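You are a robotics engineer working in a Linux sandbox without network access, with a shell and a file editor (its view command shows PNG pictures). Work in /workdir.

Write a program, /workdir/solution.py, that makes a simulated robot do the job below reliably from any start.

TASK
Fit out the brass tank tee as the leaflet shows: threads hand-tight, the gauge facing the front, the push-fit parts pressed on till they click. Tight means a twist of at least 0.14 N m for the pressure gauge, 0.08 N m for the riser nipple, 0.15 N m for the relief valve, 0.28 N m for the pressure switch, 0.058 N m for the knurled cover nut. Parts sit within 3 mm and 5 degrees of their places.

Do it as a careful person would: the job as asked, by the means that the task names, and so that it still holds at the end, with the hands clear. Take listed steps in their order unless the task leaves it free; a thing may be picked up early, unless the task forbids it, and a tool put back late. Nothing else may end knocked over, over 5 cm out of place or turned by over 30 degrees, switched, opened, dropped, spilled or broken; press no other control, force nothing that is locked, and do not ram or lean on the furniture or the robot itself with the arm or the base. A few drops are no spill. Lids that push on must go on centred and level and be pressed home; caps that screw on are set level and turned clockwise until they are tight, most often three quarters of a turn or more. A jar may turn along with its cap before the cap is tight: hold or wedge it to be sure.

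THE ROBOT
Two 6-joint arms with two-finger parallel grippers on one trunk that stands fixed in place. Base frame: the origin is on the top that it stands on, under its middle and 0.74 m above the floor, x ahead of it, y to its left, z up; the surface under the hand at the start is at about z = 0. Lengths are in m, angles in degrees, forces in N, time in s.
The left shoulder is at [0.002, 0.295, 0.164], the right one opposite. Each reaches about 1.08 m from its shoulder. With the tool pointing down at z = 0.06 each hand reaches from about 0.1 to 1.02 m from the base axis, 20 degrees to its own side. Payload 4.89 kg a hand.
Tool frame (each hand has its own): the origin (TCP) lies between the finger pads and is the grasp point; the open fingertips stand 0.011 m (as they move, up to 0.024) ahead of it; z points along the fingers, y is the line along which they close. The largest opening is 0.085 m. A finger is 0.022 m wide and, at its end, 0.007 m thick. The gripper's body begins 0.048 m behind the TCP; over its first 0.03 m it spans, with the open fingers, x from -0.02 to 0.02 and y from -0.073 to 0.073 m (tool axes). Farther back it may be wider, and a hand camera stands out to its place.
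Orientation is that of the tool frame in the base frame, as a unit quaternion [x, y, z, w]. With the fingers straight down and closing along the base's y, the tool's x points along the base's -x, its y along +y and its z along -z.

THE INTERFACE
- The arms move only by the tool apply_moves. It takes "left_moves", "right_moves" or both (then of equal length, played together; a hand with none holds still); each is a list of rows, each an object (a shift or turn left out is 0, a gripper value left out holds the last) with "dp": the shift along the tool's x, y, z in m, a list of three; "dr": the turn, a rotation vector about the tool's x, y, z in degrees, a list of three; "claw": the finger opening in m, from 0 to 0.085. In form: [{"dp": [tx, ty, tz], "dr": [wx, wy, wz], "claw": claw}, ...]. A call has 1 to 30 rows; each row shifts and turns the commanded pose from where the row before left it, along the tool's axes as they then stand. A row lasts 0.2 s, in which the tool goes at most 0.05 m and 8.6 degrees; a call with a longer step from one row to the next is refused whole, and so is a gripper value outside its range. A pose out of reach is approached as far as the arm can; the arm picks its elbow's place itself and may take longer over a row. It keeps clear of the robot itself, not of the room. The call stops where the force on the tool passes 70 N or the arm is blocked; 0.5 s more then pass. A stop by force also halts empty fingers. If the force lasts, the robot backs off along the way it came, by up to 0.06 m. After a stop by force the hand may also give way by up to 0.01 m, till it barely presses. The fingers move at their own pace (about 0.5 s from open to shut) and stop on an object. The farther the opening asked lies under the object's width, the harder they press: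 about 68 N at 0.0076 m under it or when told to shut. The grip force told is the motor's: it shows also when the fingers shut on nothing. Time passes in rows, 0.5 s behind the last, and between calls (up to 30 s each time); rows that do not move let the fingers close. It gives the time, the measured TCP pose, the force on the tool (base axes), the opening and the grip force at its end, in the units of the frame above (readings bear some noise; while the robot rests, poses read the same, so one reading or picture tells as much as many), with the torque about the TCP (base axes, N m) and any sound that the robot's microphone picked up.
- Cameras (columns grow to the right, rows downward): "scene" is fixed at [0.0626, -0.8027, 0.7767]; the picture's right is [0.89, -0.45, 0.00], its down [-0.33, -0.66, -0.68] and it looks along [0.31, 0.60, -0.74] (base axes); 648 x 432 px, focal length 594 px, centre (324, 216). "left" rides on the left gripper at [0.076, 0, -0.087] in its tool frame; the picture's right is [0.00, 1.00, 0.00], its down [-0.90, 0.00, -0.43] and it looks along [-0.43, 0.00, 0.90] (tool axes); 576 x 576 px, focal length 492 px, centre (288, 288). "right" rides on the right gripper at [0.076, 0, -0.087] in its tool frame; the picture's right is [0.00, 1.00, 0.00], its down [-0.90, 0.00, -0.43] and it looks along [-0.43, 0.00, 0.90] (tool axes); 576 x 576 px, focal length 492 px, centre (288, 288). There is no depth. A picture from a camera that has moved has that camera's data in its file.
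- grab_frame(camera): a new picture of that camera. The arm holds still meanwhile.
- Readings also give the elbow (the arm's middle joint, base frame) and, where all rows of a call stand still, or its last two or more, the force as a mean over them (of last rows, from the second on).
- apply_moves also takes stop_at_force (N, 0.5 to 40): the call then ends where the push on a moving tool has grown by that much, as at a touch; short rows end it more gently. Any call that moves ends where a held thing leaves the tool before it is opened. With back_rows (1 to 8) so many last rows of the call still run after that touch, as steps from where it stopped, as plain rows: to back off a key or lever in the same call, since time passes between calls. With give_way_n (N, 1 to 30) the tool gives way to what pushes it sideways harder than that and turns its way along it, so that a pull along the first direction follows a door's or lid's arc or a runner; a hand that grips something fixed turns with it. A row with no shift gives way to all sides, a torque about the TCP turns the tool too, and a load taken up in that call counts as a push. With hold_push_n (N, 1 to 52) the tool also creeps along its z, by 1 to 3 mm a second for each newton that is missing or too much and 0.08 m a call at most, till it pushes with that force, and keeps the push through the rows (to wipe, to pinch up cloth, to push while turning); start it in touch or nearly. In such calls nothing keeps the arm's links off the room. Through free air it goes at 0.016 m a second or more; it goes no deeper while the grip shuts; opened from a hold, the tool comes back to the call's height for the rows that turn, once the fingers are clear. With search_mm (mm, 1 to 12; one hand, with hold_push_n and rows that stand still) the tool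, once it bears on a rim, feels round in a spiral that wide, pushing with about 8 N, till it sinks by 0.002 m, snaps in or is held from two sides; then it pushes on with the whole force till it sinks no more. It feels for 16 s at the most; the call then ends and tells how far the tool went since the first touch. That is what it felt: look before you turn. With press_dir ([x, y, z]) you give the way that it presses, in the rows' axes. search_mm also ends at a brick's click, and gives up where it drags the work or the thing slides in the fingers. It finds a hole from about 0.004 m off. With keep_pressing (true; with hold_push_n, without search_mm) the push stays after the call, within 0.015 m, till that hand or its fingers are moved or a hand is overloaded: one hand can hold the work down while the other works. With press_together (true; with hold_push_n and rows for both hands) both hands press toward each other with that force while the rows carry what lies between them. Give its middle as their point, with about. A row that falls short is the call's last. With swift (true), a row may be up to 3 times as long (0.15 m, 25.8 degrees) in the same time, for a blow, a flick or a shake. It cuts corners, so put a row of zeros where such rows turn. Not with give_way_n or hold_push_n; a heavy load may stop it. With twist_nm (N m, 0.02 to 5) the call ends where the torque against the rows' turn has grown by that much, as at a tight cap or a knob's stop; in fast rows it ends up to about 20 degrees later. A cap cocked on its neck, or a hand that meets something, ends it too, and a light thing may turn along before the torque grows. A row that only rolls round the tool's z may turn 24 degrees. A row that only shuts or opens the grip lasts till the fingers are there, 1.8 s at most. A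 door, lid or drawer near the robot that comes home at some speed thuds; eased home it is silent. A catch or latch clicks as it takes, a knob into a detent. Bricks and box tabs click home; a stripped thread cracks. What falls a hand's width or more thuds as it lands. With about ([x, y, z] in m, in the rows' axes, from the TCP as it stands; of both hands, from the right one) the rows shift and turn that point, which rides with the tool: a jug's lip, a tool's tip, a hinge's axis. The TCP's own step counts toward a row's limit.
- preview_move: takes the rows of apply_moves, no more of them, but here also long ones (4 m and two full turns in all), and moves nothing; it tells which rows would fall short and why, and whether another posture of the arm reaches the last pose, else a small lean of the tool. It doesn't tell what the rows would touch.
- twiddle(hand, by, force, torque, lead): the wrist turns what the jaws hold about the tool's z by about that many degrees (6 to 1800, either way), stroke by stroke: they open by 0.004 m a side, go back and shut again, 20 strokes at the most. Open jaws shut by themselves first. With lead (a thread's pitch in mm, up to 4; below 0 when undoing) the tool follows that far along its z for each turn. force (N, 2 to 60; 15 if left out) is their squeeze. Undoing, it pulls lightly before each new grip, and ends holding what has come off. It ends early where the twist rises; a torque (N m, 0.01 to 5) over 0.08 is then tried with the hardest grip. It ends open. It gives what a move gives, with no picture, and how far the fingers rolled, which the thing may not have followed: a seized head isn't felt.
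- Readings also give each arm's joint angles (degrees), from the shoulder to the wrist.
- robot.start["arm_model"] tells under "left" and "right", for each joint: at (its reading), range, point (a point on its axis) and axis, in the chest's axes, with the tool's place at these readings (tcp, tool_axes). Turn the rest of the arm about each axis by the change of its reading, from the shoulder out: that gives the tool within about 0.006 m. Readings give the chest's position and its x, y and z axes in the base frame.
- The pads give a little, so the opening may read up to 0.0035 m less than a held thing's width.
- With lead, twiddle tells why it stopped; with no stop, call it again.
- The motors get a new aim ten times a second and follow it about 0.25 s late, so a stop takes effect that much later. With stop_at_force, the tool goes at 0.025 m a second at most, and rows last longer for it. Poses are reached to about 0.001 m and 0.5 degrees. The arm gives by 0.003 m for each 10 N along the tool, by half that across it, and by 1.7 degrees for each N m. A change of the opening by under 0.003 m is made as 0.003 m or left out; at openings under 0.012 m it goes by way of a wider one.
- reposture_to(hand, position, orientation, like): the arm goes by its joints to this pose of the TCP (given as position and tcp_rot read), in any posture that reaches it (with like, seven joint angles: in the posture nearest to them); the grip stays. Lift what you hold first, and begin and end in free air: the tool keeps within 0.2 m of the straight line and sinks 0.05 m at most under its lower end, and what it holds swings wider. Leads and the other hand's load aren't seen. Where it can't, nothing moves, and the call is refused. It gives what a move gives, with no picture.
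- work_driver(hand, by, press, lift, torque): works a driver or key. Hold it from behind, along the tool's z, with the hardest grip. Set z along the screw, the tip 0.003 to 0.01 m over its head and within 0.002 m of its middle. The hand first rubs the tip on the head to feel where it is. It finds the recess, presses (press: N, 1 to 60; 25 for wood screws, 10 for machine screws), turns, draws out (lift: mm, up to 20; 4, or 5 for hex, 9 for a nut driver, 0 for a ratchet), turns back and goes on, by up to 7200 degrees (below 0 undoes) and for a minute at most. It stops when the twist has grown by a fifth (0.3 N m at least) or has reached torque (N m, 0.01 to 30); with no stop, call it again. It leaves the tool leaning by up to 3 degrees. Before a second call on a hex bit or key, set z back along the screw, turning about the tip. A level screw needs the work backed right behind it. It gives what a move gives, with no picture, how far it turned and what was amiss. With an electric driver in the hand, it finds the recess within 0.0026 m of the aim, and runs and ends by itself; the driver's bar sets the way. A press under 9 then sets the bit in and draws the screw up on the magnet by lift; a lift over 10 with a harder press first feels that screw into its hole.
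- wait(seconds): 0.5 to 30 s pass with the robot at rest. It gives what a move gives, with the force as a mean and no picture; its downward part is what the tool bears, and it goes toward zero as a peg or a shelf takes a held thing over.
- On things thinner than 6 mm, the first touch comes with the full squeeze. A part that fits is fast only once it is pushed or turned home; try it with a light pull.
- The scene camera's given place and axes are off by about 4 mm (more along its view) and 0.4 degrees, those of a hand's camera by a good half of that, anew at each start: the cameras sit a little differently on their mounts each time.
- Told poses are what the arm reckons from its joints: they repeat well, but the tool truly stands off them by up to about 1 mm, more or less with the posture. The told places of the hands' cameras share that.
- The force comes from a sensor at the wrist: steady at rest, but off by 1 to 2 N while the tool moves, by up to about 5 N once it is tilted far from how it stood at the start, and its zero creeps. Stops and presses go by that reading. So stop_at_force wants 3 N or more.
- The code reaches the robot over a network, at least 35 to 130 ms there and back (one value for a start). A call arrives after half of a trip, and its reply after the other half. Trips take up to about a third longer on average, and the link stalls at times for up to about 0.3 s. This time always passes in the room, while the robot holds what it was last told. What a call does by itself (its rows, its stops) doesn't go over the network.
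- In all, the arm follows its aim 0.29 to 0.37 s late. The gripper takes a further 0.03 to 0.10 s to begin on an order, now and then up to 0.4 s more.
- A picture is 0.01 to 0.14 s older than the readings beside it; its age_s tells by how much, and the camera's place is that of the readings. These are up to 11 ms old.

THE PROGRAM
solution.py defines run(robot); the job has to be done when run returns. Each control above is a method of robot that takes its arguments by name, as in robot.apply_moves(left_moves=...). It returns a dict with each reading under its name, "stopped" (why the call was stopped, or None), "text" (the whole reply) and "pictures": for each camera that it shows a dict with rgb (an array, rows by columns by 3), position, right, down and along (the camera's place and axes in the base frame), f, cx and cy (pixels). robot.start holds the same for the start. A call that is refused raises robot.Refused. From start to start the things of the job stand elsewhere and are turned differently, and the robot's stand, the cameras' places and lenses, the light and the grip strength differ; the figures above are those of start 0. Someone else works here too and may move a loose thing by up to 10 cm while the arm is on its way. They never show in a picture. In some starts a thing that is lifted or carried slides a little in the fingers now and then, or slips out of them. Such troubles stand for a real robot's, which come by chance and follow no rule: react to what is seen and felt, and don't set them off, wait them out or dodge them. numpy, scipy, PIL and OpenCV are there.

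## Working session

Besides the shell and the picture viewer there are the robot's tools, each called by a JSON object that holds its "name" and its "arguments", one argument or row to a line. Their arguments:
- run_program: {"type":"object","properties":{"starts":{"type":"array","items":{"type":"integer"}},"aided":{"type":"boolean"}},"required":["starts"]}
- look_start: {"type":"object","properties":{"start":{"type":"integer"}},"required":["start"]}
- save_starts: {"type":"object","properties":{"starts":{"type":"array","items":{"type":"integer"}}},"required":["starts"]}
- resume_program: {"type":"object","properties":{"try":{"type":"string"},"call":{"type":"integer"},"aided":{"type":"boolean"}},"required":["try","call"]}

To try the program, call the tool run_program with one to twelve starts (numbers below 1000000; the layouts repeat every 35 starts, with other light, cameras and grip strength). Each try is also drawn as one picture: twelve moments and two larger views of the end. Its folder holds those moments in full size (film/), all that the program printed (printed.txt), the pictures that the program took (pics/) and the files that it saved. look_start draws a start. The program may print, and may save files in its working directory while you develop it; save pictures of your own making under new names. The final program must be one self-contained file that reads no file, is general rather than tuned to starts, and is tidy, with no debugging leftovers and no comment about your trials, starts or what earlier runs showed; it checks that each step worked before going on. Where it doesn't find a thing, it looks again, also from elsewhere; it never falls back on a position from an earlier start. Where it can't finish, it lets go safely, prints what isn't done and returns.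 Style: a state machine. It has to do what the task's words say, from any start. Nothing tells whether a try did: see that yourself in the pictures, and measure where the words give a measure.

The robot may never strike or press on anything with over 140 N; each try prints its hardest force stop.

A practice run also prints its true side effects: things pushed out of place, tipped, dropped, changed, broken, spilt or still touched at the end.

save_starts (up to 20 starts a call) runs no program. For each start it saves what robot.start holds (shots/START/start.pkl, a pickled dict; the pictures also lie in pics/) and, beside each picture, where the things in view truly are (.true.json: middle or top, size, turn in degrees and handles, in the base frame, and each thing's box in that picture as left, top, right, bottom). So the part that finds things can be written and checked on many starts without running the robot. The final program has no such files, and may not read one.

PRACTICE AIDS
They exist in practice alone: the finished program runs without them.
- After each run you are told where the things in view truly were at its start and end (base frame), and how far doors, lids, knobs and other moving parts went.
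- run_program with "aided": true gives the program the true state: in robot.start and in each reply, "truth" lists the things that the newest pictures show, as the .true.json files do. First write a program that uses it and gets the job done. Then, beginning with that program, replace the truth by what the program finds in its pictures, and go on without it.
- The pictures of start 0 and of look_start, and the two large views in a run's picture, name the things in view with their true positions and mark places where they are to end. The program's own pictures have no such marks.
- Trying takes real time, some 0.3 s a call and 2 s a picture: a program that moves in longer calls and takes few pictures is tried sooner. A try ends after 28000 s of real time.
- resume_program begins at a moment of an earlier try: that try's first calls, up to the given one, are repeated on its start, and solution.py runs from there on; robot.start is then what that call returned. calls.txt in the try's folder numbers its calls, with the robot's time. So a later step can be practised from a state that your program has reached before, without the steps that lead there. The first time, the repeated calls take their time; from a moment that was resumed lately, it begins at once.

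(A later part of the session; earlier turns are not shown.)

```bash
cd /workdir && cat src/a_geom.py src/b_parts.py src/c_arm.py
```

```text
from collections import Counter
from contextlib import suppress
from dataclasses import dataclass
from functools import cache, cached_property
from itertools import chain, islice, product
from operator import itemgetter

import cv2
import numpy as np
from scipy.spatial import ConvexHull, KDTree
from scipy.spatial.transform import Rotation


# ---------------------------------------------------------------- poses and solids

X, Y, Z = np.eye(3)
DOWN = np.diag([-1.0, 1.0, -1.0, 1.0])
CUBE = np.array(list(product((-1, 1), repeat=3)))
NEIGHBOURS = np.array(list(product((0, -1, 1), repeat=3)))
BEARINGS = np.array([(np.sqrt(1 - z * z) * np.cos(2.4 * k), np.sqrt(1 - z * z) * np.sin(2.4 * k), z) for k, z in enumerate(np.linspace(-1, 1, 200))])
RING = np.array([(np.cos(a), np.sin(a), end) for a in np.radians(range(0, 360, 15)) for end in (-1, 1)])


class Setback(Exception):
    """A step did not work; the state machine decides what to try next."""


class Slip(Setback):
    """A part has left the fingers."""


def shift(x=0.0, y=0.0, z=0.0):
    pose = np.eye(4)
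    pose[:3, 3] = x, y, z
    return pose


def turn(axis, degrees):
    pose = np.eye(4)
    pose[:3, :3] = cv2.Rodrigues(np.radians(degrees) * np.asarray(axis, float))[0]
    return pose


def inverse(pose):
    return np.linalg.inv(pose)


def apply(pose, points):
    return np.asarray(points) @ pose[:3, :3].T + pose[:3, 3]


def unit(vectors):
    return vectors / np.maximum(np.linalg.norm(vectors, axis=-1, keepdims=True), 1e-12)


def rotation_vector(pose):
    return Rotation.from_matrix(pose[:3, :3]).as_rotvec(degrees=True)


def nudge(step):
    """A shift by step[:3] and a turn by step[3:] degrees."""
    return shift(*step[:3]) @ turn(step[3:], 1)


def deviation(pose, other):
    """The step that takes one pose to the other, in the axes of the first."""
    way = inverse(pose) @ other
    return np.r_[way[:3, 3], rotation_vector(way)]


def heading(pose):
    """Turn of a pose about the vertical, in degrees."""
    return np.degrees(np.arctan2(-pose[0, 1], pose[1, 1]))


def wrap(degrees, period=360.0):
    return (degrees + period / 2) % period - period / 2


def between(start, end, stride, sweep):
    """Poses along the straight way from start (left out) to end."""
    way, spin = end[:3, 3] - start[:3, 3], rotation_vector(inverse(start) @ end)
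    count = max(1, int(np.ceil(max(np.linalg.norm(way) / stride, np.linalg.norm(spin) / sweep))))
    return np.array([shift(*way * k) @ start @ turn(spin, k) for k in np.arange(1, count + 1) / count])


@dataclass(frozen=True)
class Solid:
    """A box, or a cylinder about its own z. Only sharp solids give edges to fit."""
    colour: str
    round: bool
    pose: np.ndarray
    half: np.ndarray
    sharp: bool = True


def block(colour, xs, ys, zs, sharp=True):
    """A box from its spans in mm; a single number is a centred length."""
    spans = np.array([s if isinstance(s, tuple) else (-s / 2, s / 2) for s in (xs, ys, zs)]) / 1000
    return Solid(colour, False, shift(*spans.mean(1)), np.ptp(spans, axis=1) / 2, sharp)


def drum(colour, width, span, axis='z', at=(0, 0, 0), sharp=True):
    """A cylinder from its diameter and its span along an axis, in mm."""
    lying = {'x': turn(Y, 90), 'y': turn(X, -90), 'z': np.eye(4)}[axis]
    pose = shift(*np.divide(at, 1000)) @ lying @ shift(z=sum(span) / 2000)
    return Solid(colour, True, pose, np.array([width, width, span[1] - span[0]]) / 2000, sharp)


class Shape:
    """Solids in one frame, with distance and line-of-sight queries.

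    It is looked for by its colour. A sided shape is a round body with something at its side.
    """

    def __init__(self, solids, colour=None, sided=False):
        self.solids = list(solids)
        self.colour, self.sided = colour or self.solids[0].colour, sided
        self.inward = np.array([inverse(s.pose) for s in self.solids])
        self.half = np.array([s.half for s in self.solids])
        self.round = np.array([s.round for s in self.solids])
        self.plain = self.round.all() and np.allclose(self.inward[:, :2, 2:], 0)

    def placed(self, pose):
        return [Solid(s.colour, s.round, pose @ s.pose, s.half, s.sharp) for s in self.solids]

    def local(self, points):
        return points @ self.inward[:, :3, :3].transpose(0, 2, 1) + self.inward[:, None, :3, 3]

    def distances(self, points):
        """Signed distance from every solid (rows) to every point (columns)."""
        local = np.abs(self.local(points))
        local[self.round, :, :2] = np.linalg.norm(local[self.round, :, :2], axis=2, keepdims=True) * [1, 0]
        beyond = local - self.half[:, None]
        return np.linalg.norm(np.maximum(beyond, 0), axis=2) + np.minimum(beyond.max(2), 0)

    def hits(self, eye, rays, shrink=0.0):
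        """Where each ray enters each solid, in ray lengths; inf where it misses."""
        start = self.local(eye[None])
        way = rays @ self.inward[:, :3, :3].transpose(0, 2, 1) + 1e-12
        half = np.maximum(self.half - shrink, 1e-6)[:, None]
        enter, leave = (-np.sign(way) * half - start) / way, (np.sign(way) * half - start) / way
        start, way, radius = start[self.round, :, :2], way[self.round, :, :2], half[self.round, :, 0]
        a, b, c = (way ** 2).sum(2), (start * way).sum(2), (start ** 2).sum(2) - radius ** 2
        square = b * b - a * c
        root = np.where(square > 0, np.sqrt(np.abs(square)), -1.0)
        enter[self.round, :, 0], leave[self.round, :, 0] = (-b - root) / a, (-b + root) / a
        enter, leave = enter.max(2), leave.min(2)
        return np.where((enter < leave) & (leave > 0), enter, np.inf)

    def in_sight(self, eye, points, shrink=0.0004):
        return self.hits(eye, points - eye, shrink).min(0) > 1

    def outline(self, eye, spacing):
        """Points and directions along the edges and silhouettes that are in sight from eye."""
        points, ways = [], []
        for solid, seen_from in zip(self.solids, self.local(eye[None])[:, 0]):
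            if not solid.sharp:
                continue
            half = solid.half
            if solid.round:
                angle = np.linspace(0, 2 * np.pi, max(12, int(2 * np.pi * half[0] / spacing)), endpoint=False)
                rim = np.c_[np.cos(angle), np.sin(angle), 0 * angle]
                pieces = [(rim * half + end * half * Z, np.cross(Z, rim)) for end in (-1, 1)]
                spread = np.arccos(min(1.0, half[0] / max(np.hypot(*seen_from[:2]), 1e-9)))
                flanks = np.arctan2(seen_from[1], seen_from[0]) + np.array([-spread, spread])
                lines = [(np.cos(a) * X + np.sin(a) * Y, 2) for a in flanks]
            else:
                pieces = []
                lines = [(np.roll([0, a, b], k), k) for k in range(3) for a, b in product((-1, 1), repeat=2)]
            for middle, k in lines:
                count = int(2 * half[k] / spacing)
                spots = (2 * np.arange(count)[:, None] + 1 - count) / max(count, 1) * np.eye(3)[k]
                pieces.append(((middle + spots) * half, np.tile(np.eye(3)[k], (count, 1))))
            points += [apply(solid.pose, p) for p, _ in pieces]
            ways += [w @ solid.pose[:3, :3].T for _, w in pieces]
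        points, ways = np.concatenate(points), np.concatenate(ways)
        seen = self.in_sight(eye, points)
        return points[seen], ways[seen]

    @cache
    def skin(self, spacing):
        """Points all over the outer surface, with their normals and the index of their solid."""
        points, normals, owners = [], [], []
        for index, solid in enumerate(self.solids):
            ticks = [np.linspace(-1, 1, 2 * max(1, round(2 * h / spacing)) + 1)[1::2] for h in solid.half]
            for k, end in product(range(3), (-1.0, 1.0)):
                face = np.array(list(product(*ticks[:k], [end], *ticks[k + 1:])))
                normal = np.tile(end * np.eye(3)[k], (len(face), 1))
                if solid.round and k < 2:
                    normal = unit(face * [1, 1, 0])
                    face = normal + face * Z
                keep = (np.hypot(*face[:, :2].T) < 1.001) | (not solid.round)
                points.append(apply(solid.pose, face[keep] * solid.half))
                normals.append(normal[keep] @ solid.pose[:3, :3].T)
                owners += [index] * keep.sum()
        points, normals = np.concatenate(points), np.concatenate(normals)
        outer = self.distances(points + 0.0002 * normals).min(0) > 0
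        return points[outer], normals[outer], np.array(owners)[outer]

    @cached_property
    def middle(self):
        return self.skin(self.size / 20)[0].mean(0)

    @cached_property
    def size(self):
        return np.linalg.norm(np.ptp(self.corners, axis=0))

    @cached_property
    def corners(self):
        return np.concatenate([apply(s.pose, s.half * (RING if s.round else CUBE)) for s in self.solids])

    @cached_property
    def rests(self):
        """The poses in which it can stand or lie on a flat top at the origin, upright first."""
        planes = ConvexHull(self.corners).equations
        heights = -planes @ np.r_[self.middle, 1]
        feet = self.middle + heights[:, None] * planes[:, :3]
        steady = (feet @ planes[:, :3].T + planes[:, 3]).max(1) < 0.0002
        rests = [np.eye(4)]
        for plane in planes[steady][np.argsort(heights[steady])]:
            up = -plane[:3]
            if all(abs(up[2] - rest[2, 2]) > 0.2 if self.plain else up @ rest[2, :3] < 0.9 for rest in rests):
                tip = turn(Y, -np.degrees(np.arccos(np.clip(up[2], -1, 1)))) @ turn(Z, -np.degrees(np.arctan2(up[1], up[0])))
                rests.append(shift(z=-plane[3]) @ tip)
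        return rests

    @cached_property
    def looks(self):
        """For each colour: points of the surface, their normals, and how fully they show from each of the BEARINGS."""
        points, normals, owners = self.skin(self.size / 12)
        colours = np.array([solid.colour for solid in self.solids])[owners]
        eyes = self.middle + 4 * self.size * BEARINGS
        shown = np.maximum(BEARINGS @ normals.T, 0) * [self.in_sight(eye, points) for eye in eyes]
        return {str(c): (points[colours == c], normals[colours == c], shown[:, colours == c]) for c in np.unique(colours)}


# ---------------------------------------------------------------- what the kit looks like (mm)

def lathe(axis, at, start, *sections):
    """Drums end to end from start; each section is (colour, diameter, where it ends)."""
    starts = [start] + [end for _, _, end in sections]
    return [drum(colour, width, (begin, end), axis, at) for begin, (colour, width, end) in zip(starts, sections)]


def screws(top, *places):
    return [drum('grey', 7.3, (top - 1, top + 0.5), at=(x, y, 0)) for x, y in places]


def port(y, bore, boss):
    return lathe('z', (0, y, 0), 55, ('brass', boss, 79.7), ('dark', bore, 79.8))


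def clamp(y):
    return [drum('grey', 38.6, (y - 9.7, y + 9.7), 'y', (0, 0, 47.3)), block('grey', 64.5, (y - 9.7, y + 9.7), (46, 53.2))]


SHAPES = {
    'tee': Shape([
        block('wood', 90, 382, (0, 15.3)), *screws(15.3, *product((-30, 30), (-175.8, 175.8))),
        drum('brass', 32.6, (-170, 170), 'y', (0, 0, 49.8)), *clamp(82.9), *clamp(-85.9),
        drum('brass', 44, (160, 180), 'y', (0, 0, 49), sharp=False), drum('brass', 38, (-180, -160), 'y', (0, 0, 49), sharp=False),
        *port(125, 15.8, 23.6), *port(40, 15.8, 23.6), *port(-45, 23.4, 31.2), drum('brass', 29, (55, 77), at=(0, -125, 0), sharp=False),
        *lathe('z', (0, -125, 0), 77, ('copper', 22, 107), ('shade', 19.5, 107.1))], 'brass'),
    'left rack': Shape([block('wood', 250, 70, (0, 37.5)), *screws(37.5, (-116, 26), (116, -26))]),
    'right rack': Shape([block('wood', 220, 90, (0, 37.5)), *screws(37.5, (-101, 36), (101, -36))]),
    'leaflet': Shape([
        *Shape([block('grey', (0, 1), 421, (0, 316))]).placed(shift(-0.0955) @ turn(Y, 29)),
        block('grey', (-20, 96), 400, (0, 130), sharp=False)]),
    'gauge': Shape([
        *lathe('x', (0, 0, 48.9), -16.1, ('dial', 49.5, -16), ('dark', 55, -9.2), ('grey', 53.7, 7.2), ('grey', 49.3, 11.5)),
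        drum('brass', 15, (9, 23), sharp=False), drum('brass', 13, (0, 9))], 'grey'),
    'nipple': Shape(lathe('z', (0, 0, 0), 0, ('brass', 13.2, 101.3), ('shade', 8.1, 101.4))),
    'relief': Shape([
        drum('brass', 21, (0, 9)), drum('brass', 29, (9, 22.4), sharp=False),
        *lathe('z', (0, 0, 0), 22.4, ('brass', 26.6, 52.7), ('brass', 26.3, 73.6), ('red', 22.4, 75.5)),
        *lathe('x', (0, 0, 36.8), -21.4, ('shade', 16.5, -21.3), ('brass', 22.7, 0))], sided=True),
    'switch': Shape([
        block('grey', 56.5, 84, (17.3, 23.6)), block('dark', 44.5, 74.8, (23.6, 40.6)), block('grey', 29.6, 50, (40.6, 49.2)),
        drum('grey', 20, (0, 17.3)), *lathe('z', (0, 0, 0), 49.2, ('dark', 15.4, 69), ('grey', 16.8, 71), ('grey', 4.9, 87.5))]),
    'cover': Shape([block('drab', 56, 86, (0, 52)), drum('shade', 7, (51.6, 52.1)), block('drab', 48, 78, (-0.1, 0.4))]),
    'nut': Shape(lathe('z', (0, 0, 0), 0, ('brass', 15.5, 13.6), ('brass', 11.7, 16))),
    'valve': Shape([
        *lathe('z', (0, 0, 0), -0.1, ('shade', 24.5, 0), ('grey', 30.9, 5), ('brass', 34.8, 27.2), ('brass', 34.8, 54.8), ('brass', 34.8, 77),
               ('blue', 30.9, 82), ('shade', 24.5, 82.1)),
        drum('brass', 12, (-29.4, 0), 'x', (0, 0, 41)), block('red', (-33.5, -29.4), 45.5, (35.5, 46.5))], 'brass', sided=True),
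    'pipe': Shape(lathe('z', (0, 0, 0), 0, ('blue', 21.9, 109.5), ('shade', 16.9, 109.6))),
    'cap': Shape(lathe('z', (0, 0, 0), 0, ('grey', 31.2, 4.5), ('brass', 34.6, 26.7), ('brass', 30.7, 29.4), ('brass', 27.8, 30.8)), 'brass'),
}
# For each rack: the colour that gives it away, and where the feet of its parts stand in it.
RACKS = {
    'left rack': ('red', {'gauge': shift(-0.08, 0, 0.029), 'nipple': shift(0, 0, 0.006), 'relief': shift(0.08, 0, 0.029)}),
    'right rack': ('blue', {'switch': shift(-0.0502, 0, 0.02), 'pipe': shift(0.0645, 0, 0.006)}),
}
BENCH = np.array([(-0.35, -0.68), (0.49, 0.68)])  # its corners, from the tee


@dataclass(frozen=True)
class Handle:
    """A place where a part can be gripped."""
    height: float     # over its foot
    width: float      # between the pads
    jaws: tuple = ()  # headings of the tool that meet its flats; empty where it is round
    corner: tuple = ()  # for a grip from foot to top: where it lies in x and y

    def grip(self, yaw, lean, back=0.0):
        frame = shift(*self.corner, self.height) @ turn(Y, 90 * bool(self.corner)) if self.corner else shift(z=self.height)
        return frame @ grasp(0, yaw, lean, back)


@dataclass(frozen=True)
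class Step:
    """How one part is held and fitted. Its frame stands at its foot, turned as it is to end."""
    part: str
    title: str
    joint: str          # 'thread', 'push' or 'slip'
    base: str           # what it goes onto
    seat: tuple         # its foot when home, in the frame of the base
    repeat: int         # the turn after which it looks the same; 0 for any
    hold: float         # height of the TCP over its foot while it is fitted
    handles: tuple      # the first is the one it is fitted by
    twist: float = 0.0  # the torque to turn it to, well over the least that counts as tight
    pitch: float = 0.0  # how far its thread draws it down in a turn
    turns: int = 3      # from the start of its thread till it is tight

    @property
    def width(self):
        return self.handles[0].width

    @property
    def jaws(self):
        return self.handles[0].jaws


FLATS, EDGES, HEXAGON, DODECAGON = (90, 270), (0, 180), tuple(range(0, 360, 60)), tuple(range(15, 360, 30))
STEPS = [
    Step('gauge', 'pressure gauge', 'thread', 'tee', (0, 0.125, 0.072), 360, 0.061,
         (Handle(0.052, 0.0228, FLATS), Handle(0.049, 0.054, EDGES)), 0.32, 0.0014),
    Step('nipple', 'riser nipple', 'thread', 'tee', (0, 0.04, 0.072), 0, 0.088,
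         tuple(Handle(height, 0.0133) for height in (0.075, 0.03, 0.092, 0.01)), 0.17, 0.0014),
    Step('relief', 'relief valve', 'thread', 'tee', (0, -0.045, 0.072), 360, 0.079,
         (Handle(0.063, 0.0248, HEXAGON), Handle(0.063, 0.028, FLATS)), 0.33, 0.0018),
    Step('switch', 'pressure switch', 'thread', 'tee', (0, 0.04, 0.164), 180, 0.0515,
         (Handle(0.033, 0.046, FLATS), Handle(0.04, 0.046, FLATS), Handle(0.04, 0.075, EDGES), Handle(0.061, 0.0155)), 0.48, 0.0014),
    Step('cover', 'switch cover', 'slip', 'switch', (0, 0, 0.028), 180, 0.045, (Handle(0.03, 0.056, FLATS), Handle(0.05, 0.056, FLATS), Handle(0.06, 0.056, FLATS),
          *(Handle(0.026, 0.052, FLATS, corner) for corner in product((-0.018, 0.018), (-0.033, 0.033))))),
    Step('nut', 'knurled cover nut', 'thread', 'switch', (0, 0, 0.08), 0, 0.028, (Handle(0.008, 0.0153),), 0.12, 0.0009, 6),
    Step('valve', 'ball valve', 'push', 'tee', (0, -0.125, 0.083), 360, 0.076,
         (Handle(0.066, 0.034, DODECAGON), Handle(0.017, 0.034, DODECAGON))),
    Step('pipe', 'blue pipe', 'push', 'valve', (0, 0, 0.057), 0, 0.098, tuple(Handle(height, 0.022) for height in (0.085, 0.03, 0.1, 0.01))),
    Step('cap', 'end cap', 'push', 'pipe', (0, 0, 0.085), 0, 0.027, (Handle(0.016, 0.034),)),
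]


# ---------------------------------------------------------------- the arms

CAMERA_MOUNT = np.array([[0, -0.9023, -0.4312, 0.076], [1, 0, 0, 0], [0, -0.4312, 0.9023, -0.087], [0, 0, 0, 1]])
JOINT_RANGE = np.array([[-165, -90, 8, -60, -75, -171], [165, 105, 159, 265, 75, 171]])


def fingertip(opening):
    """How far the fingertips stand ahead of the TCP."""
    return 0.024 - 0.013 * (opening / 0.085) ** 2.6


def gripper_balls(opening):
    """Balls (x, y, z, radius) that fill the gripper and its camera, in the tool frame."""
    tip, side = fingertip(opening), opening / 2
    finger = [(x, side + 0.0038, tip - z, 0.0042) for x in (-0.007, 0.007) for z in (0.004, 0.012)]
    finger += [(x, side + 0.006, tip - 0.001, 0.0012) for x in (-0.01, 0.01)]
    finger += [(x, side + 0.007, tip - z, 0.0075) for x in (-0.005, 0.005) for z in (0.021, 0.033)]
    finger += [(0, side + 0.012, tip - 0.046, 0.014), (0, side / 2 + 0.034, -0.046, 0.016), (0, side / 2 + 0.034, -0.07, 0.02)]
    body = [(0, 0, -0.074, 0.028), (0, 0, -0.1, 0.042), (0, 0, -0.135, 0.042), (0.05, 0, -0.12, 0.022), (0.082, 0, -0.103, 0.028)]
    return np.array(finger + [(x, -y, z, r) for x, y, z, r in finger] + body)


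def knuckle_line(opening):
    """Points along the inner links of the fingers, which close in ahead of the pads on what reaches deep between them."""
    link = np.linspace((0, 0.0132, -0.077), (0, opening / 2 + 0.0075, fingertip(opening) - 0.0445), 12)
    return np.concatenate([link * [1, side, 1] + x * X for side in (-1, 1) for x in (-0.014, 0, 0.014)])


class Arm:
    """Closed-form kinematics in the elbow-up posture.

    The joints are pan, shoulder, elbow, wrist pitch, sideways lean and roll, in degrees.
    """

    # Per link: radius and number of balls; column, shoulder, upper arm, elbow, forearm, three wrist links.
    LINKS = [(0.066, 4), (0.062, 4), (0.052, 8), (0.06, 4), (0.042, 10), (0.044, 5), (0.044, 4), (0.044, 5)]

    def __init__(self, model, chest):
        point, axis = np.array(model['point']), np.array(model['axis'])
        self.foot = point[0] + chest
        self.side = axis[0, 2]
        across = (point - point[0]) @ axis[1]
        flat = point - np.outer(across, axis[1])
        self.shoulder_offset, self.elbow_offset, self.wrist_offset = across[[1, 3, 5]]
        self.upper, self.fore = np.linalg.norm(flat[3] - flat[1]), np.linalg.norm(flat[4] - flat[3])
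        self.wrist = abs((point[6] - point[5]) @ axis[5])
        self.tool = abs((model['tcp'] - point[5]) @ axis[6])
        self.radii = np.concatenate([[radius] * count for radius, count in self.LINKS])
        self.link = np.repeat(np.arange(len(self.LINKS)), [count for _, count in self.LINKS])

    def joints(self, reading):
        pan, shoulder, _, elbow, pitch, lean, roll = reading
        return np.array([self.side * pan, shoulder, elbow, pitch, self.side * (90 - lean), self.side * roll])

    def reading(self, joints):
        pan, shoulder, elbow, pitch, lean, roll = joints
        return np.array([self.side * pan, shoulder, 0, elbow, pitch, 90 - self.side * lean, self.side * roll])

    def reach(self, joints):
        """How far the wrist stands out ahead of the column; near zero the pan is ill-defined."""
        return np.sin(np.radians(np.cumsum(joints[..., 1:4] * [1, 1, -1] + [0, 0, 90], axis=-1))) @ [self.upper, self.fore, self.wrist]

    def forward(self, joints):
        """Tool poses and the centres of the links' balls for rows of joints."""
        pan, shoulder, elbow, pitch, lean, roll = np.radians(np.atleast_2d(joints)).T[:, :, None]
        out, across = np.cos(pan) * X + np.sin(pan) * Y, np.cos(pan) * Y - np.sin(pan) * X

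        def along(angle):
            return np.sin(angle) * out + np.cos(angle) * Z

        bend = self.foot + self.upper * along(shoulder)
        knuckle = bend + self.fore * along(shoulder + elbow)
        ahead = along(shoulder + elbow - pitch + np.pi / 2)
        z = np.cos(lean) * along(shoulder + elbow - pitch + np.pi) + np.sin(lean) * across
        x = -np.cos(roll) * ahead - np.sin(roll) * np.cross(z, ahead)
        outer, inner, hand = (across * d for d in (self.shoulder_offset, self.elbow_offset, self.wrist_offset))
        centre = knuckle + hand + self.wrist * ahead
        poses = np.tile(np.eye(4), (len(x), 1, 1))
        poses[:, :3] = np.stack([x, np.cross(z, x), z, centre + self.tool * z], axis=2)
        foot = self.foot + 0 * out
        ends = [(foot - 0.12 * Z, foot + 0.045 * Z), (foot + 0.3 * outer, foot + 1.14 * outer),
                ((7 * foot + bend) / 8 + outer, bend + outer), (bend + 0.2 * outer, bend + 1.1 * outer), (bend + inner, knuckle + inner),
                (knuckle - 0.1 * hand, knuckle + hand), (knuckle + hand - 0.015 * ahead, centre + 0.01 * ahead),
                (centre - 0.02 * z, centre + 0.09 * z)]
        return poses, np.concatenate([np.linspace(a, b, n, axis=1) for (a, b), (_, n) in zip(ends, self.LINKS)], axis=1)

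    def solve(self, poses):
        """Joints for each pose; NaN where it is out of reach."""
        poses = np.reshape(poses, (-1, 4, 4))
        x, z = poses[:, :3, 0], poses[:, :3, 2]
        centre = poses[:, :3, 3] - self.tool * z - self.foot
        with np.errstate(invalid='ignore'):
            pan = np.arctan2(centre[:, 1], centre[:, 0]) - np.arcsin(self.wrist_offset / np.hypot(*centre[:, :2].T))
            out, across = np.c_[np.cos(pan), np.sin(pan), 0 * pan], np.c_[-np.sin(pan), np.cos(pan), 0 * pan]
            ahead = unit(np.cross(z, across))
            knuckle = centre - self.wrist * ahead
            reach, height = (knuckle * out).sum(1), knuckle[:, 2]
            elbow = np.arccos((reach ** 2 + height ** 2 - self.upper ** 2 - self.fore ** 2) / (2 * self.upper * self.fore))
        shoulder = np.arctan2(reach, height) - np.arctan2(self.fore * np.sin(elbow), self.upper + self.fore * np.cos(elbow))
        pitch = shoulder + elbow + np.arctan2(ahead[:, 2], (ahead * out).sum(1))
        lean = np.arcsin(np.clip((z * across).sum(1), -1, 1))
        roll = np.arctan2(-(x * np.cross(z, ahead)).sum(1), -(x * ahead).sum(1))
        joints = np.degrees(np.c_[pan, shoulder, elbow, pitch, lean, roll])
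        joints[:, 0] = wrap(joints[:, 0])
        joints[~((joints >= JOINT_RANGE[0]) & (joints <= JOINT_RANGE[1])).all(1)] = np.nan
        return joints
```

```bash
cd /workdir && cat src/d_motion.py src/f_plan.py
```

```text
# ---------------------------------------------------------------- moving

# Kept clear at all times: the bench top, the walls, the shelf, the post, the scene camera and the arms' feet.
ROOM = [
    block('wood', 4000, 4000, (-100, 0)), block('wood', (750, 1500), 4000, 4000), block('wood', 4000, (780, 1500), 4000),
    block('wood', (590, 1500), 4000, (545, 1500)), drum('dark', 110, (0, 90), at=(-10, 0, 0)), block('dark', (-100, 74), 56, (88, 110)),
    *Shape([drum('dark', 46, (0, 750))]).placed(shift(0.01, 0, 0.1) @ turn(Y, -14)), block('dark', (0, 120), (-870, -740), (710, 840)),
    *(drum('dark', 152, (0, 45), at=(60, y, 0)) for y in (-420, 420))]
# Kept clear until the leaflet and the racks have been found.
UNSEEN = {'leaflet': block('grey', (370, 900), 1100, (0, 280)), 'left rack': block('wood', (200, 600), (0, 350), (0, 112)),
          'right rack': block('wood', (200, 600), (-600, -250), (0, 120))}
PARKING = np.array([(pan, lean, slope - lean, slope, 0, roll) for roll, slope, lean, pan in product(
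    (0, 110, -110), (85, 60, 35), (-20, -40, 8), (35, 50, 20, 70, 5, 95, 125, -15, 150, -35))], float)
APPROACH = 0.085  # the straight run of a hand to and from a part
ARMS_GAP, SHOULDER_GAP, LINK_GAP, TRAVEL_GAP, CLOSE_GAP = 0.028, 0.018, 0.008, 0.014, 0.0015


@dataclass(eq=False)
class Thing:
    """Something on the bench."""
    name: str
    shape: Shape
    pose: np.ndarray = None  # where it was last known to stand; kept clear till it is found elsewhere
    sure: bool = False       # whether it is known to be there still
    hold: np.ndarray = None  # its pose in the tool frame while it is held
    fell: np.ndarray = None  # where it left the fingers; it may then lie any way up
    seen: object = None      # the picture in which it was found


class Hand:
    """One arm with its gripper and camera. It keeps track of the commanded pose."""

    def __init__(self, cell, name):
        self.cell, self.name = cell, name
        self.arm = Arm(cell.robot.start['arm_model'][name], np.array(cell.robot.start['chest position']))
        self.pose = self.measured
        self.load = None
        self.mount = np.eye(4)  # how its camera truly sits, against how it is told to
        self.clicked = False

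    def reading(self, key):
        return self.cell.reply[f'{self.name}_{key}']

    @property
    def measured(self):
        pose = shift(*self.reading('position'))
        pose[:3, :3] = Rotation.from_quat(self.reading('tcp_rot')).as_matrix()
        return pose

    @property
    def joints(self):
        return self.arm.joints(self.reading('joint angles'))

    @property
    def opening(self):
        return min(self.reading('grip_width'), 0.085)

    @property
    def other(self):
        return next(hand for hand in self.cell.hands if hand is not self)

    def balls(self, joints, opening=None, hold=None):
        """Centres and radii of the balls of links, gripper and load, in this order."""
        tool = gripper_balls(self.opening if opening is None else opening)
        if hold is not None:
            shape, pose = hold
            points = apply(pose, shape.skin(0.012)[0])
            tool = np.r_[tool, np.c_[points, np.full(len(points), 0.003)]]
        poses, links = self.arm.forward(joints)
        carried = tool[:, :3] @ poses[:, :3, :3].transpose(0, 2, 1) + poses[:, None, :3, 3]
        return np.concatenate([links, carried], axis=1), np.r_[self.arm.radii, tool[:, 3]]

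    def room(self, joints, gap, opening=None, hold=None, without=(), alone=False, arms_gap=ARMS_GAP):
        """Spare clearance beyond the shoulder at each row of joints. With alone, the other arm is taken to make way."""
        joints = np.atleast_2d(joints)
        spare = np.full(len(joints), -1.0)
        valid = ~np.isnan(joints).any(1)
        if not valid.any():
            return spare
        centres, radii = self.balls(joints[valid], opening, hold)
        link = np.r_[self.arm.link, np.full(len(radii) - len(self.arm.link), 8)]
        padded = radii + np.where(link < 8, LINK_GAP, gap)
        moving, outer, inner = link > 0, link >= 5, link <= 2
        # The forearm needs room beyond the wrist as well.
        overhang = np.einsum('k,nkj->nj', [-0.23, 1.23], centres[:, link == 4][:, [0, -1]])
        things = self.cell.obstacles(*without).distances(np.concatenate([centres[:, link > 1], overhang[:, None]], axis=1).reshape(-1, 3))
        gaps = [things.min(0).reshape(len(centres), -1) - np.r_[padded[link > 1], 0.05], self.arm.reach(joints[valid, None]) - 0.11]
        others, other_radii = self.other.balls(self.other.joints)
        count = (self.other.arm.link == 0).sum() if alone else len(other_radii)
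        pairs = [(moving, radii + arms_gap, others[:, :count], other_radii[:count]), (outer, padded + 0.012, centres[:, inner], radii[inner]),
                 (link == 8, padded + 0.01, centres[:, link == 4], radii[link == 4])]
        for mine, my_radii, theirs, their_radii in pairs:
            apart = np.linalg.norm(centres[:, mine, None] - theirs[:, None], axis=3)
            gaps.append((apart - their_radii).min(2) - my_radii[mine])
        spare[valid] = np.concatenate(gaps, axis=1).min(1)
        return spare

    def can_pan(self, joints):
        """Whether the shoulder housing clears everything on the way round to these joints."""
        links = self.arm.forward(np.linspace(self.joints, joints, 30))[1][:, self.arm.link == 1]
        spare = self.cell.obstacles().distances(links.reshape(-1, 3)).min(0).reshape(30, -1).min(1)
        return spare.min() >= min(Arm.LINKS[1][0] + SHOULDER_GAP, spare[0] - 0.001)

    def send(self, rows, **options):
        reply = self.cell.call('apply_moves', **{f'{self.name}_moves': rows}, **options)
        self.clicked |= 'heard: snap' in reply['text']
        if self.load and ('left the tool' in (reply['stopped'] or '') or self.opening < 0.004):
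            thing, self.load, self.pose = self.load, None, self.measured
            thing.sure, thing.hold, thing.fell = False, None, self.pose[:3, 3]
            raise Slip(f'the {thing.name} slipped out of the fingers')
        return reply['stopped']

    def follow(self, poses, **options):
        """Run through poses, one a row. Returns why it was stopped, or None."""
        for first in range(0, len(poses), 28):
            rows = []
            for pose in poses[first:first + 28]:
                step = inverse(self.pose) @ pose
                rows.append({'dp': step[:3, 3].tolist(), 'dr': rotation_vector(step).tolist()})
                self.pose = pose
            stopped = self.send(rows + [{}] * (not options), **options)
            error = deviation(self.pose, self.measured)
            astray = np.linalg.norm(error[:3]) > 0.003 or np.linalg.norm(error[3:]) > 1.5
            if astray and 'out of reach' in self.cell.reply['text']:
                stopped = stopped or 'out of reach'
            if stopped or 'hold_push_n' in options:
                self.pose = self.measured
            elif not options:
                self.pose = self.pose @ nudge(error * (1.0 if astray else 0.3))
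            if stopped:
                return stopped
        return None

    def line(self, pose, stride=0.03, sweep=6.0, **options):
        return self.follow(between(self.pose, pose, stride, sweep), **options)

    def grip(self, opening):
        self.send([{'claw': float(np.clip(opening, 0, 0.085))}])

    def swing(self, *stations):
        """Rows of joints through the stations, spaced to suit the rows of a move."""
        path = []
        for start, end in zip(stations, stations[1:]):
            if np.abs(end - start).max() < 0.2:
                continue
            poses = self.arm.forward(np.linspace(start, end, 13))[0]
            stride = np.linalg.norm(np.diff(poses[:, :3, 3], axis=0), axis=1).max()
            sweep = Rotation.from_matrix(poses[:-1, :3, :3].transpose(0, 2, 1) @ poses[1:, :3, :3]).magnitude().max()
            count = int(12 * max(stride / 0.035, np.degrees(sweep) / 7.5)) + 1
            path.append(np.linspace(start, end, count + 1)[1:])
        return path

    def raised(self, joints, height):
        pose = self.arm.forward(joints)[0][0]
        lifted = self.arm.solve(shift(z=max(0.0, height - pose[2, 3])) @ pose)[0]
        return joints if np.isnan(lifted).any() else lifted

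    def route(self, goal, **leeway):
        """Legs of a free way to the goal joints: direct, over the top, or where detours grown from both ends meet."""
        ends, hold = np.array([self.joints, goal]), self.load and (self.load.shape, self.load.hold)
        at_ends = self.room(ends, TRAVEL_GAP, hold=hold, **leeway) - 0.001
        if at_ends[1] < -0.03 or not self.can_pan(goal):
            return None

        def free(*stations):
            path = np.concatenate([stations[:1], *self.swing(*stations)])
            least = np.minimum(0, (at_ends + 0.0005 * np.abs(path[:, None] - ends).max(2)).min(1))
            return (self.room(path, TRAVEL_GAP, hold=hold, **leeway) >= least).all() and all(map(self.can_pan, stations))

        trees, dice = [[[end]] for end in ends], self.cell.dice
        for height in (0.0, 0.2, 0.28, 0.36, 0.44):
            out, back = ([end, self.raised(end, height)] for end in ends)
            if free(*out, *back[::-1]):
                return self.swing(*out, *back[::-1])
            for tree, branch in zip(trees, (out, back)):
                tree += [branch] * bool(free(*branch))
        for side in (0, 1) * 150:
            branch = trees[side][dice.integers(len(trees[side]))]
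            step = dice.normal(size=6) * [20, 15, 18, 12, 8, 30]
            branch = [*branch, np.clip(branch[-1] + step + np.eye(6)[3] * step[1:3].sum(), *JOINT_RANGE)]
            if free(*branch[-2:]):
                trees[side].append(branch)
                meeting = min(trees[1 - side], key=lambda other: np.linalg.norm((other[-1] - branch[-1])[:3]))
                if free(branch[-1], meeting[-1]):
                    return self.swing(*(meeting + branch[::-1] if side else branch + meeting[::-1]))
        return None

    @property
    def parking(self):
        places = PARKING * [-self.arm.side, 1, 1, 1, 1, 1]
        return places[self.room(places, TRAVEL_GAP) > 0]

    def unfold(self):
        """Bring an arm that stands in another posture into the elbow-up one."""
        for joints in islice(filter(self.can_pan, self.parking), 30):
            if self.arm.reach(self.joints) > 0.06 and self.joints[2] > 3 and abs(self.joints[4]) < 88:
                return
            pose = self.arm.forward(joints)[0][0]
            with suppress(Setback):
                self.cell.call('reposture_to', hand=self.name, position=pose[:3, 3].tolist(), like=self.arm.reading(joints).tolist(),
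                               orientation=Rotation.from_matrix(pose[:3, :3]).as_quat().tolist())
                self.pose = self.measured

    def park(self, places=None):
        for goal in islice(filter(self.can_pan, self.parking if places is None else places), 8):
            legs = self.route(goal)
            if legs is not None:
                return self.run(legs)

    def make_way(self, spots, radii):
        """Park this arm clear of the balls that the other one needs."""
        def spare(joints):
            centres, own = self.balls(joints)
            apart, nearest = KDTree(spots).query(centres, 6)
            return ((apart - radii[nearest]).min(2) - own)[:, (self.arm.link == 0).sum():].min(1)

        now = spare(self.joints)[0]
        if now < 0.05:
            places = self.parking
            gains = np.minimum(spare(places), 0.08) - now - np.linspace(0.002, 0.012, len(places))
            self.park(places[np.argsort(-gains)[:(gains > 0).sum()]])

    def run(self, legs):
        for leg in legs:
            poses = self.arm.forward(leg)[0]
            stopped = self.follow(np.r_[between(self.pose, poses[0], 0.045, 8.0), poses[1:]])
            if not stopped and np.linalg.norm(self.pose[:3, 3] - poses[-1, :3, 3]) > 0.003:
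                stopped = self.line(poses[-1])
            if stopped:
                self.unfold()
                raise Setback(f'the {self.name} arm did not get there: {stopped}')

    def travel(self, pose, then=(), sight=np.empty((0, 3))):
        """Go to a pose through free air, once the other arm is clear of it, of the poses in then and of a line of sight."""
        joints = self.arm.solve(np.array([pose, *then]))
        if np.isnan(joints[0]).any():
            raise Setback(f'out of reach of the {self.name} arm')
        for arms_gap in (ARMS_GAP, ARMS_GAP / 2):
            legs = self.route(joints[0], alone=True)
            if legs is None:
                break
            centres, radii = self.balls(np.concatenate([joints[~np.isnan(joints[:, 0])], *(leg[::2] for leg in legs)]))
            self.other.make_way(np.r_[centres.reshape(-1, 3), sight], np.r_[np.tile(radii, len(centres)), np.zeros(len(sight))])
            crowded = self.room(joints, -1, arms_gap=arms_gap) < np.minimum(self.room(joints, -1, alone=True), 0)
            legs = None if crowded.any() else self.route(joints[0], arms_gap=arms_gap)
            if legs is not None:
                return self.run(legs)
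            self.park()
        raise Setback(f'no free way for the {self.name} arm')

    def withdraw(self):
        """Draw the hand back along its fingers, as far as the arm reaches."""
        poses = between(self.pose, self.pose @ shift(z=-APPROACH), 0.015, 1)
        self.follow(poses[~np.isnan(self.arm.solve(poses)[:, 0])])


class Cell:
    """The robot, its latest readings and what is known of the bench."""

    def __init__(self, robot):
        self.robot, self.reply = robot, robot.start
        self.dice = np.random.default_rng(0)
        self.things = {name: Thing(name, shape) for name, shape in SHAPES.items()}
        self.hands = [Hand(self, 'left'), Hand(self, 'right')]

    def call(self, tool, **arguments):
        try:
            self.reply = {**self.reply, **getattr(self.robot, tool)(**arguments)}
        except self.robot.Refused as refusal:
            raise Setback(f'{tool} was refused: {refusal}') from None
        return self.reply

    def scenery(self, *without):
        """All that is known to stand on the bench."""
        known = [t for t in self.things.values() if t.pose is not None and t.hold is None and t not in without]
        return Shape(ROOM + [solid for thing in known for solid in thing.shape.placed(thing.pose)])

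    def over_tee(self, point):
        return (np.abs(apply(inverse(self.things['tee'].pose), point)[:2]) < (0.15, 0.27)).all()

    def obstacles(self, *without):
        unseen = [solid for name, solid in UNSEEN.items() if self.things[name].pose is None]
        return Shape(self.scenery(*without).solids + unseen)


# ---------------------------------------------------------------- choosing grips and places

ROOMY, SNUG = 0.018, 0.008  # how much wider than a part the fingers open, as a rule and in a tight spot
LAST_BIT = shift(z=0.003)  # a part that is set down may settle by this much, where the fingertips meet the bench first


@dataclass
class Plan:
    """Which hand takes a part how, and where to: its seat if final, else a free spot. With no width, shut fingers shove it."""
    hand: Hand
    grip: np.ndarray
    width: float
    goal: np.ndarray
    final: bool
    opening: float = 0.0  # of the fingers on their way to it


def grasp(height, yaw, lean=0.0, back=0.0):
    """A tool pose in a part's frame: aimed at its axis at a height, leaning about the closing line."""
    return shift(z=height) @ turn(Z, yaw) @ turn(Y, lean) @ DOWN @ shift(z=-back)


def opened(width, margin=ROOMY):
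    return width and min(0.085, width + margin)


def enfolds(shape, handle, grip):
    """Whether the open fingers pass round a part, and meet it nowhere but at the handle as they shut."""
    apart = np.array([abs(solid.pose[2, 3] - handle.height) > np.abs(solid.pose[2, :3]) @ solid.half > 0.0005 for solid in shape.solids])
    wide, shut = (shape.distances(apply(tool, balls[:, :3])) - balls[:, 3]
                  for tool, balls in ((grip, gripper_balls(opened(handle.width))), (shift(z=-0.004) @ grip, gripper_balls(handle.width + 0.004))))
    knuckles = shape.distances(apply(shift(z=-0.002) @ grip, knuckle_line(handle.width))).min()
    return wide.min() > 0.001 and (shut[apart] > 0).all() and knuckles > 0.006


def clear_approach(hand, pose, width, thing, margin=ROOMY):
    """Whether the open hand can come along its fingers to pose, shut to a width there and leave upward."""
    poses = np.array([pose, pose @ shift(z=-0.03), shift(z=0.05) @ pose, pose @ shift(z=-APPROACH), shift(z=APPROACH) @ pose])
    joints = hand.arm.solve(poses)
    if np.isnan(joints).any() or np.ptp(joints, axis=0).max() > 60:
        return False
    return (all(hand.room(rows, CLOSE_GAP, opening, None, [thing], alone=True).min() >= 0
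                for rows, opening in ((joints, opened(width, margin)), (joints[0], width))) and hand.can_pan(joints[0]))


def way_in(hand, grip, width, thing):
    """The opening with which a hand gets round a part as it stands; 0 if it does not."""
    return next((opened(width, margin) for margin in (ROOMY, SNUG) if clear_approach(hand, thing.pose @ grip, width, thing, margin)), 0)


def strain(hand, poses):
    """How awkward poses are for an arm: folded, stretched, leaning, rolled near its limit, or close to the other's column."""
    joints = hand.arm.solve(poses).T
    crowding = np.maximum(0, 0.4 - np.linalg.norm(poses[:, :2, 3] - hand.other.arm.foot[:2], axis=1))
    return ((joints[2] - 105) / 35) ** 2 + (joints[5] / 140) ** 4 + (joints[4] / 40) ** 2 + 20 * crowding


def fitting_plans(cell, step, seat):
    """Grips from above that serve both to pick the upright part and to fit it, best first."""
    thing, handle, found = cell.things[step.part], step.handles[0], []
    for lean in range(-30, 31, 10) if thing.pose[2, 2] > 0.97 else ():
        yaws = np.array(step.jaws or np.arange(0, 360, 15) - heading(thing.pose))
        back = step.hold - handle.height + 0.008 * abs(np.sin(np.radians(lean)))
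        grips = np.array([grasp(handle.height, yaw, lean, back) for yaw in yaws])
        for hand in cell.hands if lean == 0 or enfolds(thing.shape, handle, grips[0]) else ():
            spare = hand.room(hand.arm.solve(shift(z=0.012) @ thing.pose @ grips), 0, opened(step.width, SNUG), None, [thing], alone=True)
            for spin in range(0, 360, step.repeat or 45):
                goal = seat @ turn(Z, spin)
                costs = strain(hand, thing.pose @ grips) + 2 * strain(hand, goal @ grips) + abs(lean) / 3 - 200 * np.minimum(spare, 0.017)
                costs += 5 * (step.joint == 'thread') * (hand.arm.solve(goal @ grips)[:, 5] > 140)
                costs += 3 * thing.shape.sided * (np.abs(wrap(yaws)) > 110)  # its side is then hidden from the camera
                found += [(costs[k], Plan(hand, grips[k], step.width, goal, True), yaws[k]) for k in np.flatnonzero((spare > 0) & (costs < 99))]
    for _, plan, yaw in sorted(found, key=lambda option: option[0]):
        over, plan.opening = shift(z=0.012) @ plan.goal, way_in(plan.hand, plan.grip, step.width, thing)
        if plan.opening and all(clear_approach(plan.hand, over @ grip, step.width, thing) for grip in (plan.grip, grasp(step.hold, yaw))):
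            yield plan


def free_spots(cell, thing):
    """Bare places on the bench that an arm reaches with ease, first those that are roomy, near and far from its edges."""
    spots = apply(cell.things['tee'].pose, list(product(np.arange(-0.2, 0.31, 0.05), np.arange(-0.55, 0.56, 0.05), [0.0])))
    space = cell.obstacles(thing).distances(spots + 0.03 * Z)[1:].min(0)
    radius = np.min([np.linalg.norm(spots - hand.arm.foot * [1, 1, 0], axis=1) for hand in cell.hands], axis=0)
    inland = np.abs(apply(inverse(cell.things['tee'].pose), spots)[:, None, :2] - BENCH).min((1, 2))
    worth = np.minimum(space, 0.14) + 0.3 * np.minimum(inland, 0.27) - 0.1 * np.linalg.norm(spots - thing.pose[:3, 3], axis=1)
    return [spots[k] for k in np.argsort(-worth) if space[k] > 0.085 and 0.3 < radius[k] < 0.6]


def bench_grips(shape, step, rest, next_rest):
    """Grips that point down and clear both the bench and the part in two of its rests: (grip, width), best first."""
    up, found = np.array([rest[2], (LAST_BIT @ next_rest)[2]]), []
    x, y, z, _ = up[int(abs(up[0, 2]) > 0.9)]
    level = np.degrees(np.arctan2(y, x)) + np.array([0, 180]) if abs(z) < 0.9 else range(0, 360, 20)
    for rank, handle in enumerate(step.handles):
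        balls = np.r_[gripper_balls(opened(handle.width)), gripper_balls(handle.width)]
        for yaw, lean in product(level if handle.jaws in ((), DODECAGON) else handle.jaws, range(-180, 180, 10)):
            slopes = up[:, :3] @ handle.grip(yaw, lean)[:3, 1:3]
            if slopes[:, 1].max() > -0.4 or np.abs(slopes[:, 0]).max() > 0.6:
                continue
            for back in np.arange(0.002, 0.027, 0.001):
                grip = handle.grip(yaw, lean, back)
                over_bench = apply(grip, balls[:, :3]) @ up[:, :3].T + up[:, 3] - balls[:, 3:]
                if over_bench.min() > CLOSE_GAP + 0.0003 and enfolds(shape, handle, grip):
                    found.append((np.arccos(-slopes[:, 1].clip(-1)) ** 2 @ [2, 1] + 0.3 * rank + 20 * back, grip, handle.width))
                    break
    return [option[1:] for option in sorted(found, key=lambda option: option[0])]


def moving_plans(cell, step):
    """Grips that bring a part to a free spot: upright if that can be, else on the way to upright, else as it lies."""
    thing, spots = cell.things[step.part], free_spots(cell, cell.things[step.part])[:30]
    upright, *others = sorted(thing.shape.rests, key=lambda rest: -rest[2, 2])
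    direct = bench_grips(thing.shape, step, thing.pose, upright)
    halfway = [rest for rest in others if not direct and bench_grips(thing.shape, step, rest, upright)]
    for rest in [upright, *halfway, shift(*-thing.pose[:2, 3]) @ thing.pose]:
        centred = shift(*-apply(rest, thing.shape.middle)[:2]) @ rest
        places = np.array([shift(*spot) @ turn(Z, spin) @ centred for spot in spots for spin in range(0, 360, 30)]).reshape(-1, 4, 4)
        # A part that is left lying has to be within reach of the grip that stands it up.
        sequels = [] if rest is upright else [grip for grip, _ in bench_grips(thing.shape, step, rest, upright)[:2]]
        picks = [(rank / 8 + strain(hand, np.array([thing.pose @ grip]))[0], hand, grip, width)
                 for rank, (grip, width) in enumerate(bench_grips(thing.shape, step, thing.pose, rest)) for hand in cell.hands]
        for _, hand, grip, width in sorted((pick for pick in picks if pick[0] < 99), key=lambda pick: pick[0]):
            opening = way_in(hand, grip, width, thing)
            if not opening:
                continue
            costs = strain(hand, places @ grip) + np.arange(len(places)) / 120 + cell.dice.random(len(places))
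            for place in places[np.argsort(costs)[:min(60, np.isfinite(costs).sum())]]:
                onward = (clear_approach(either, place @ sequel, width, thing) for either, sequel in product(cell.hands, sequels))
                if clear_approach(hand, LAST_BIT @ place @ grip, width, thing) and (not sequels or any(onward)):
                    yield Plan(hand, grip, width, place, False, opening)
                    break


def shoving_plans(cell, step):
    """Strokes that slide a part out of a tight spot, to where it has more room and is easier to reach."""
    thing = cell.things[step.part]
    grips = bench_grips(thing.shape, step, thing.pose, thing.pose)
    others, skin = cell.obstacles(thing), apply(thing.pose, thing.shape.skin(thing.shape.size / 8)[0])
    middle, (bottom, top), found = skin.mean(0) * [1, 1, 0], np.percentile(skin[:, 2], (0, 100)), []
    tools = np.array([grasp(0.65 * bottom + 0.35 * top, yaw, lean, fingertip(0)) for yaw in range(0, 360, 15) for lean in range(-45, 46, 15)])
    swept = np.concatenate([gripper_balls(0) - [0, 0, back, 0] for back in (0, 0.02, 0.04)])
    centres = np.array([apply(tool, swept[:, :3]) for tool in tools])
    for way, length in product(RING[::2] * [1, 1, 0], (0.05, 0.1)):
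        space = [others.distances(skin + 0.002 * Z + share * length * way)[1:].min() for share in np.linspace(0, 1, 6)]
        if min(space) < min(space[0] - 0.001, 0.005) or not on_bench(cell, middle[None] + (length + 0.05) * way)[0]:
            continue
        ahead = np.where(centres[..., 2] - swept[:, 3] < top, centres @ way + swept[:, 3], 0).max(1)
        stroke, starts = shift(*length * way), tools.copy()
        starts[:, :3, 3] += middle - np.outer(((middle - skin) @ way).max() + ahead + 0.003, way)
        ease = np.nanmin([30, *(strain(hand, (stroke @ shift(*middle) @ grasp(0.04, 0))[None])[0] for hand in cell.hands)])
        ease += 8 * (not any(clear_approach(hand, stroke @ thing.pose @ grip, width, thing, SNUG)
                             for hand, (grip, width) in product(cell.hands, grips[::len(grips) // 7 + 1])))
        for hand in cell.hands:
            costs = strain(hand, starts) + 2 * ease + 200 * (ahead - min(space[-1], 0.05)) - 5 * starts[:, 2, 2] ** 2
            clear = hand.room(hand.arm.solve(starts), CLOSE_GAP, 0, None, [thing], alone=True) >= 0
            found += [(costs[k], hand, starts[k], stroke) for k in np.flatnonzero(clear)]
    for _, hand, start, stroke in sorted(found, key=lambda option: option[0]):
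        if all(clear_approach(hand, pose, 0, thing) for pose in (start, *between(start, stroke @ start, 0.025, 1))):
            yield Plan(hand, inverse(thing.pose) @ start, 0, stroke @ thing.pose, False)
```

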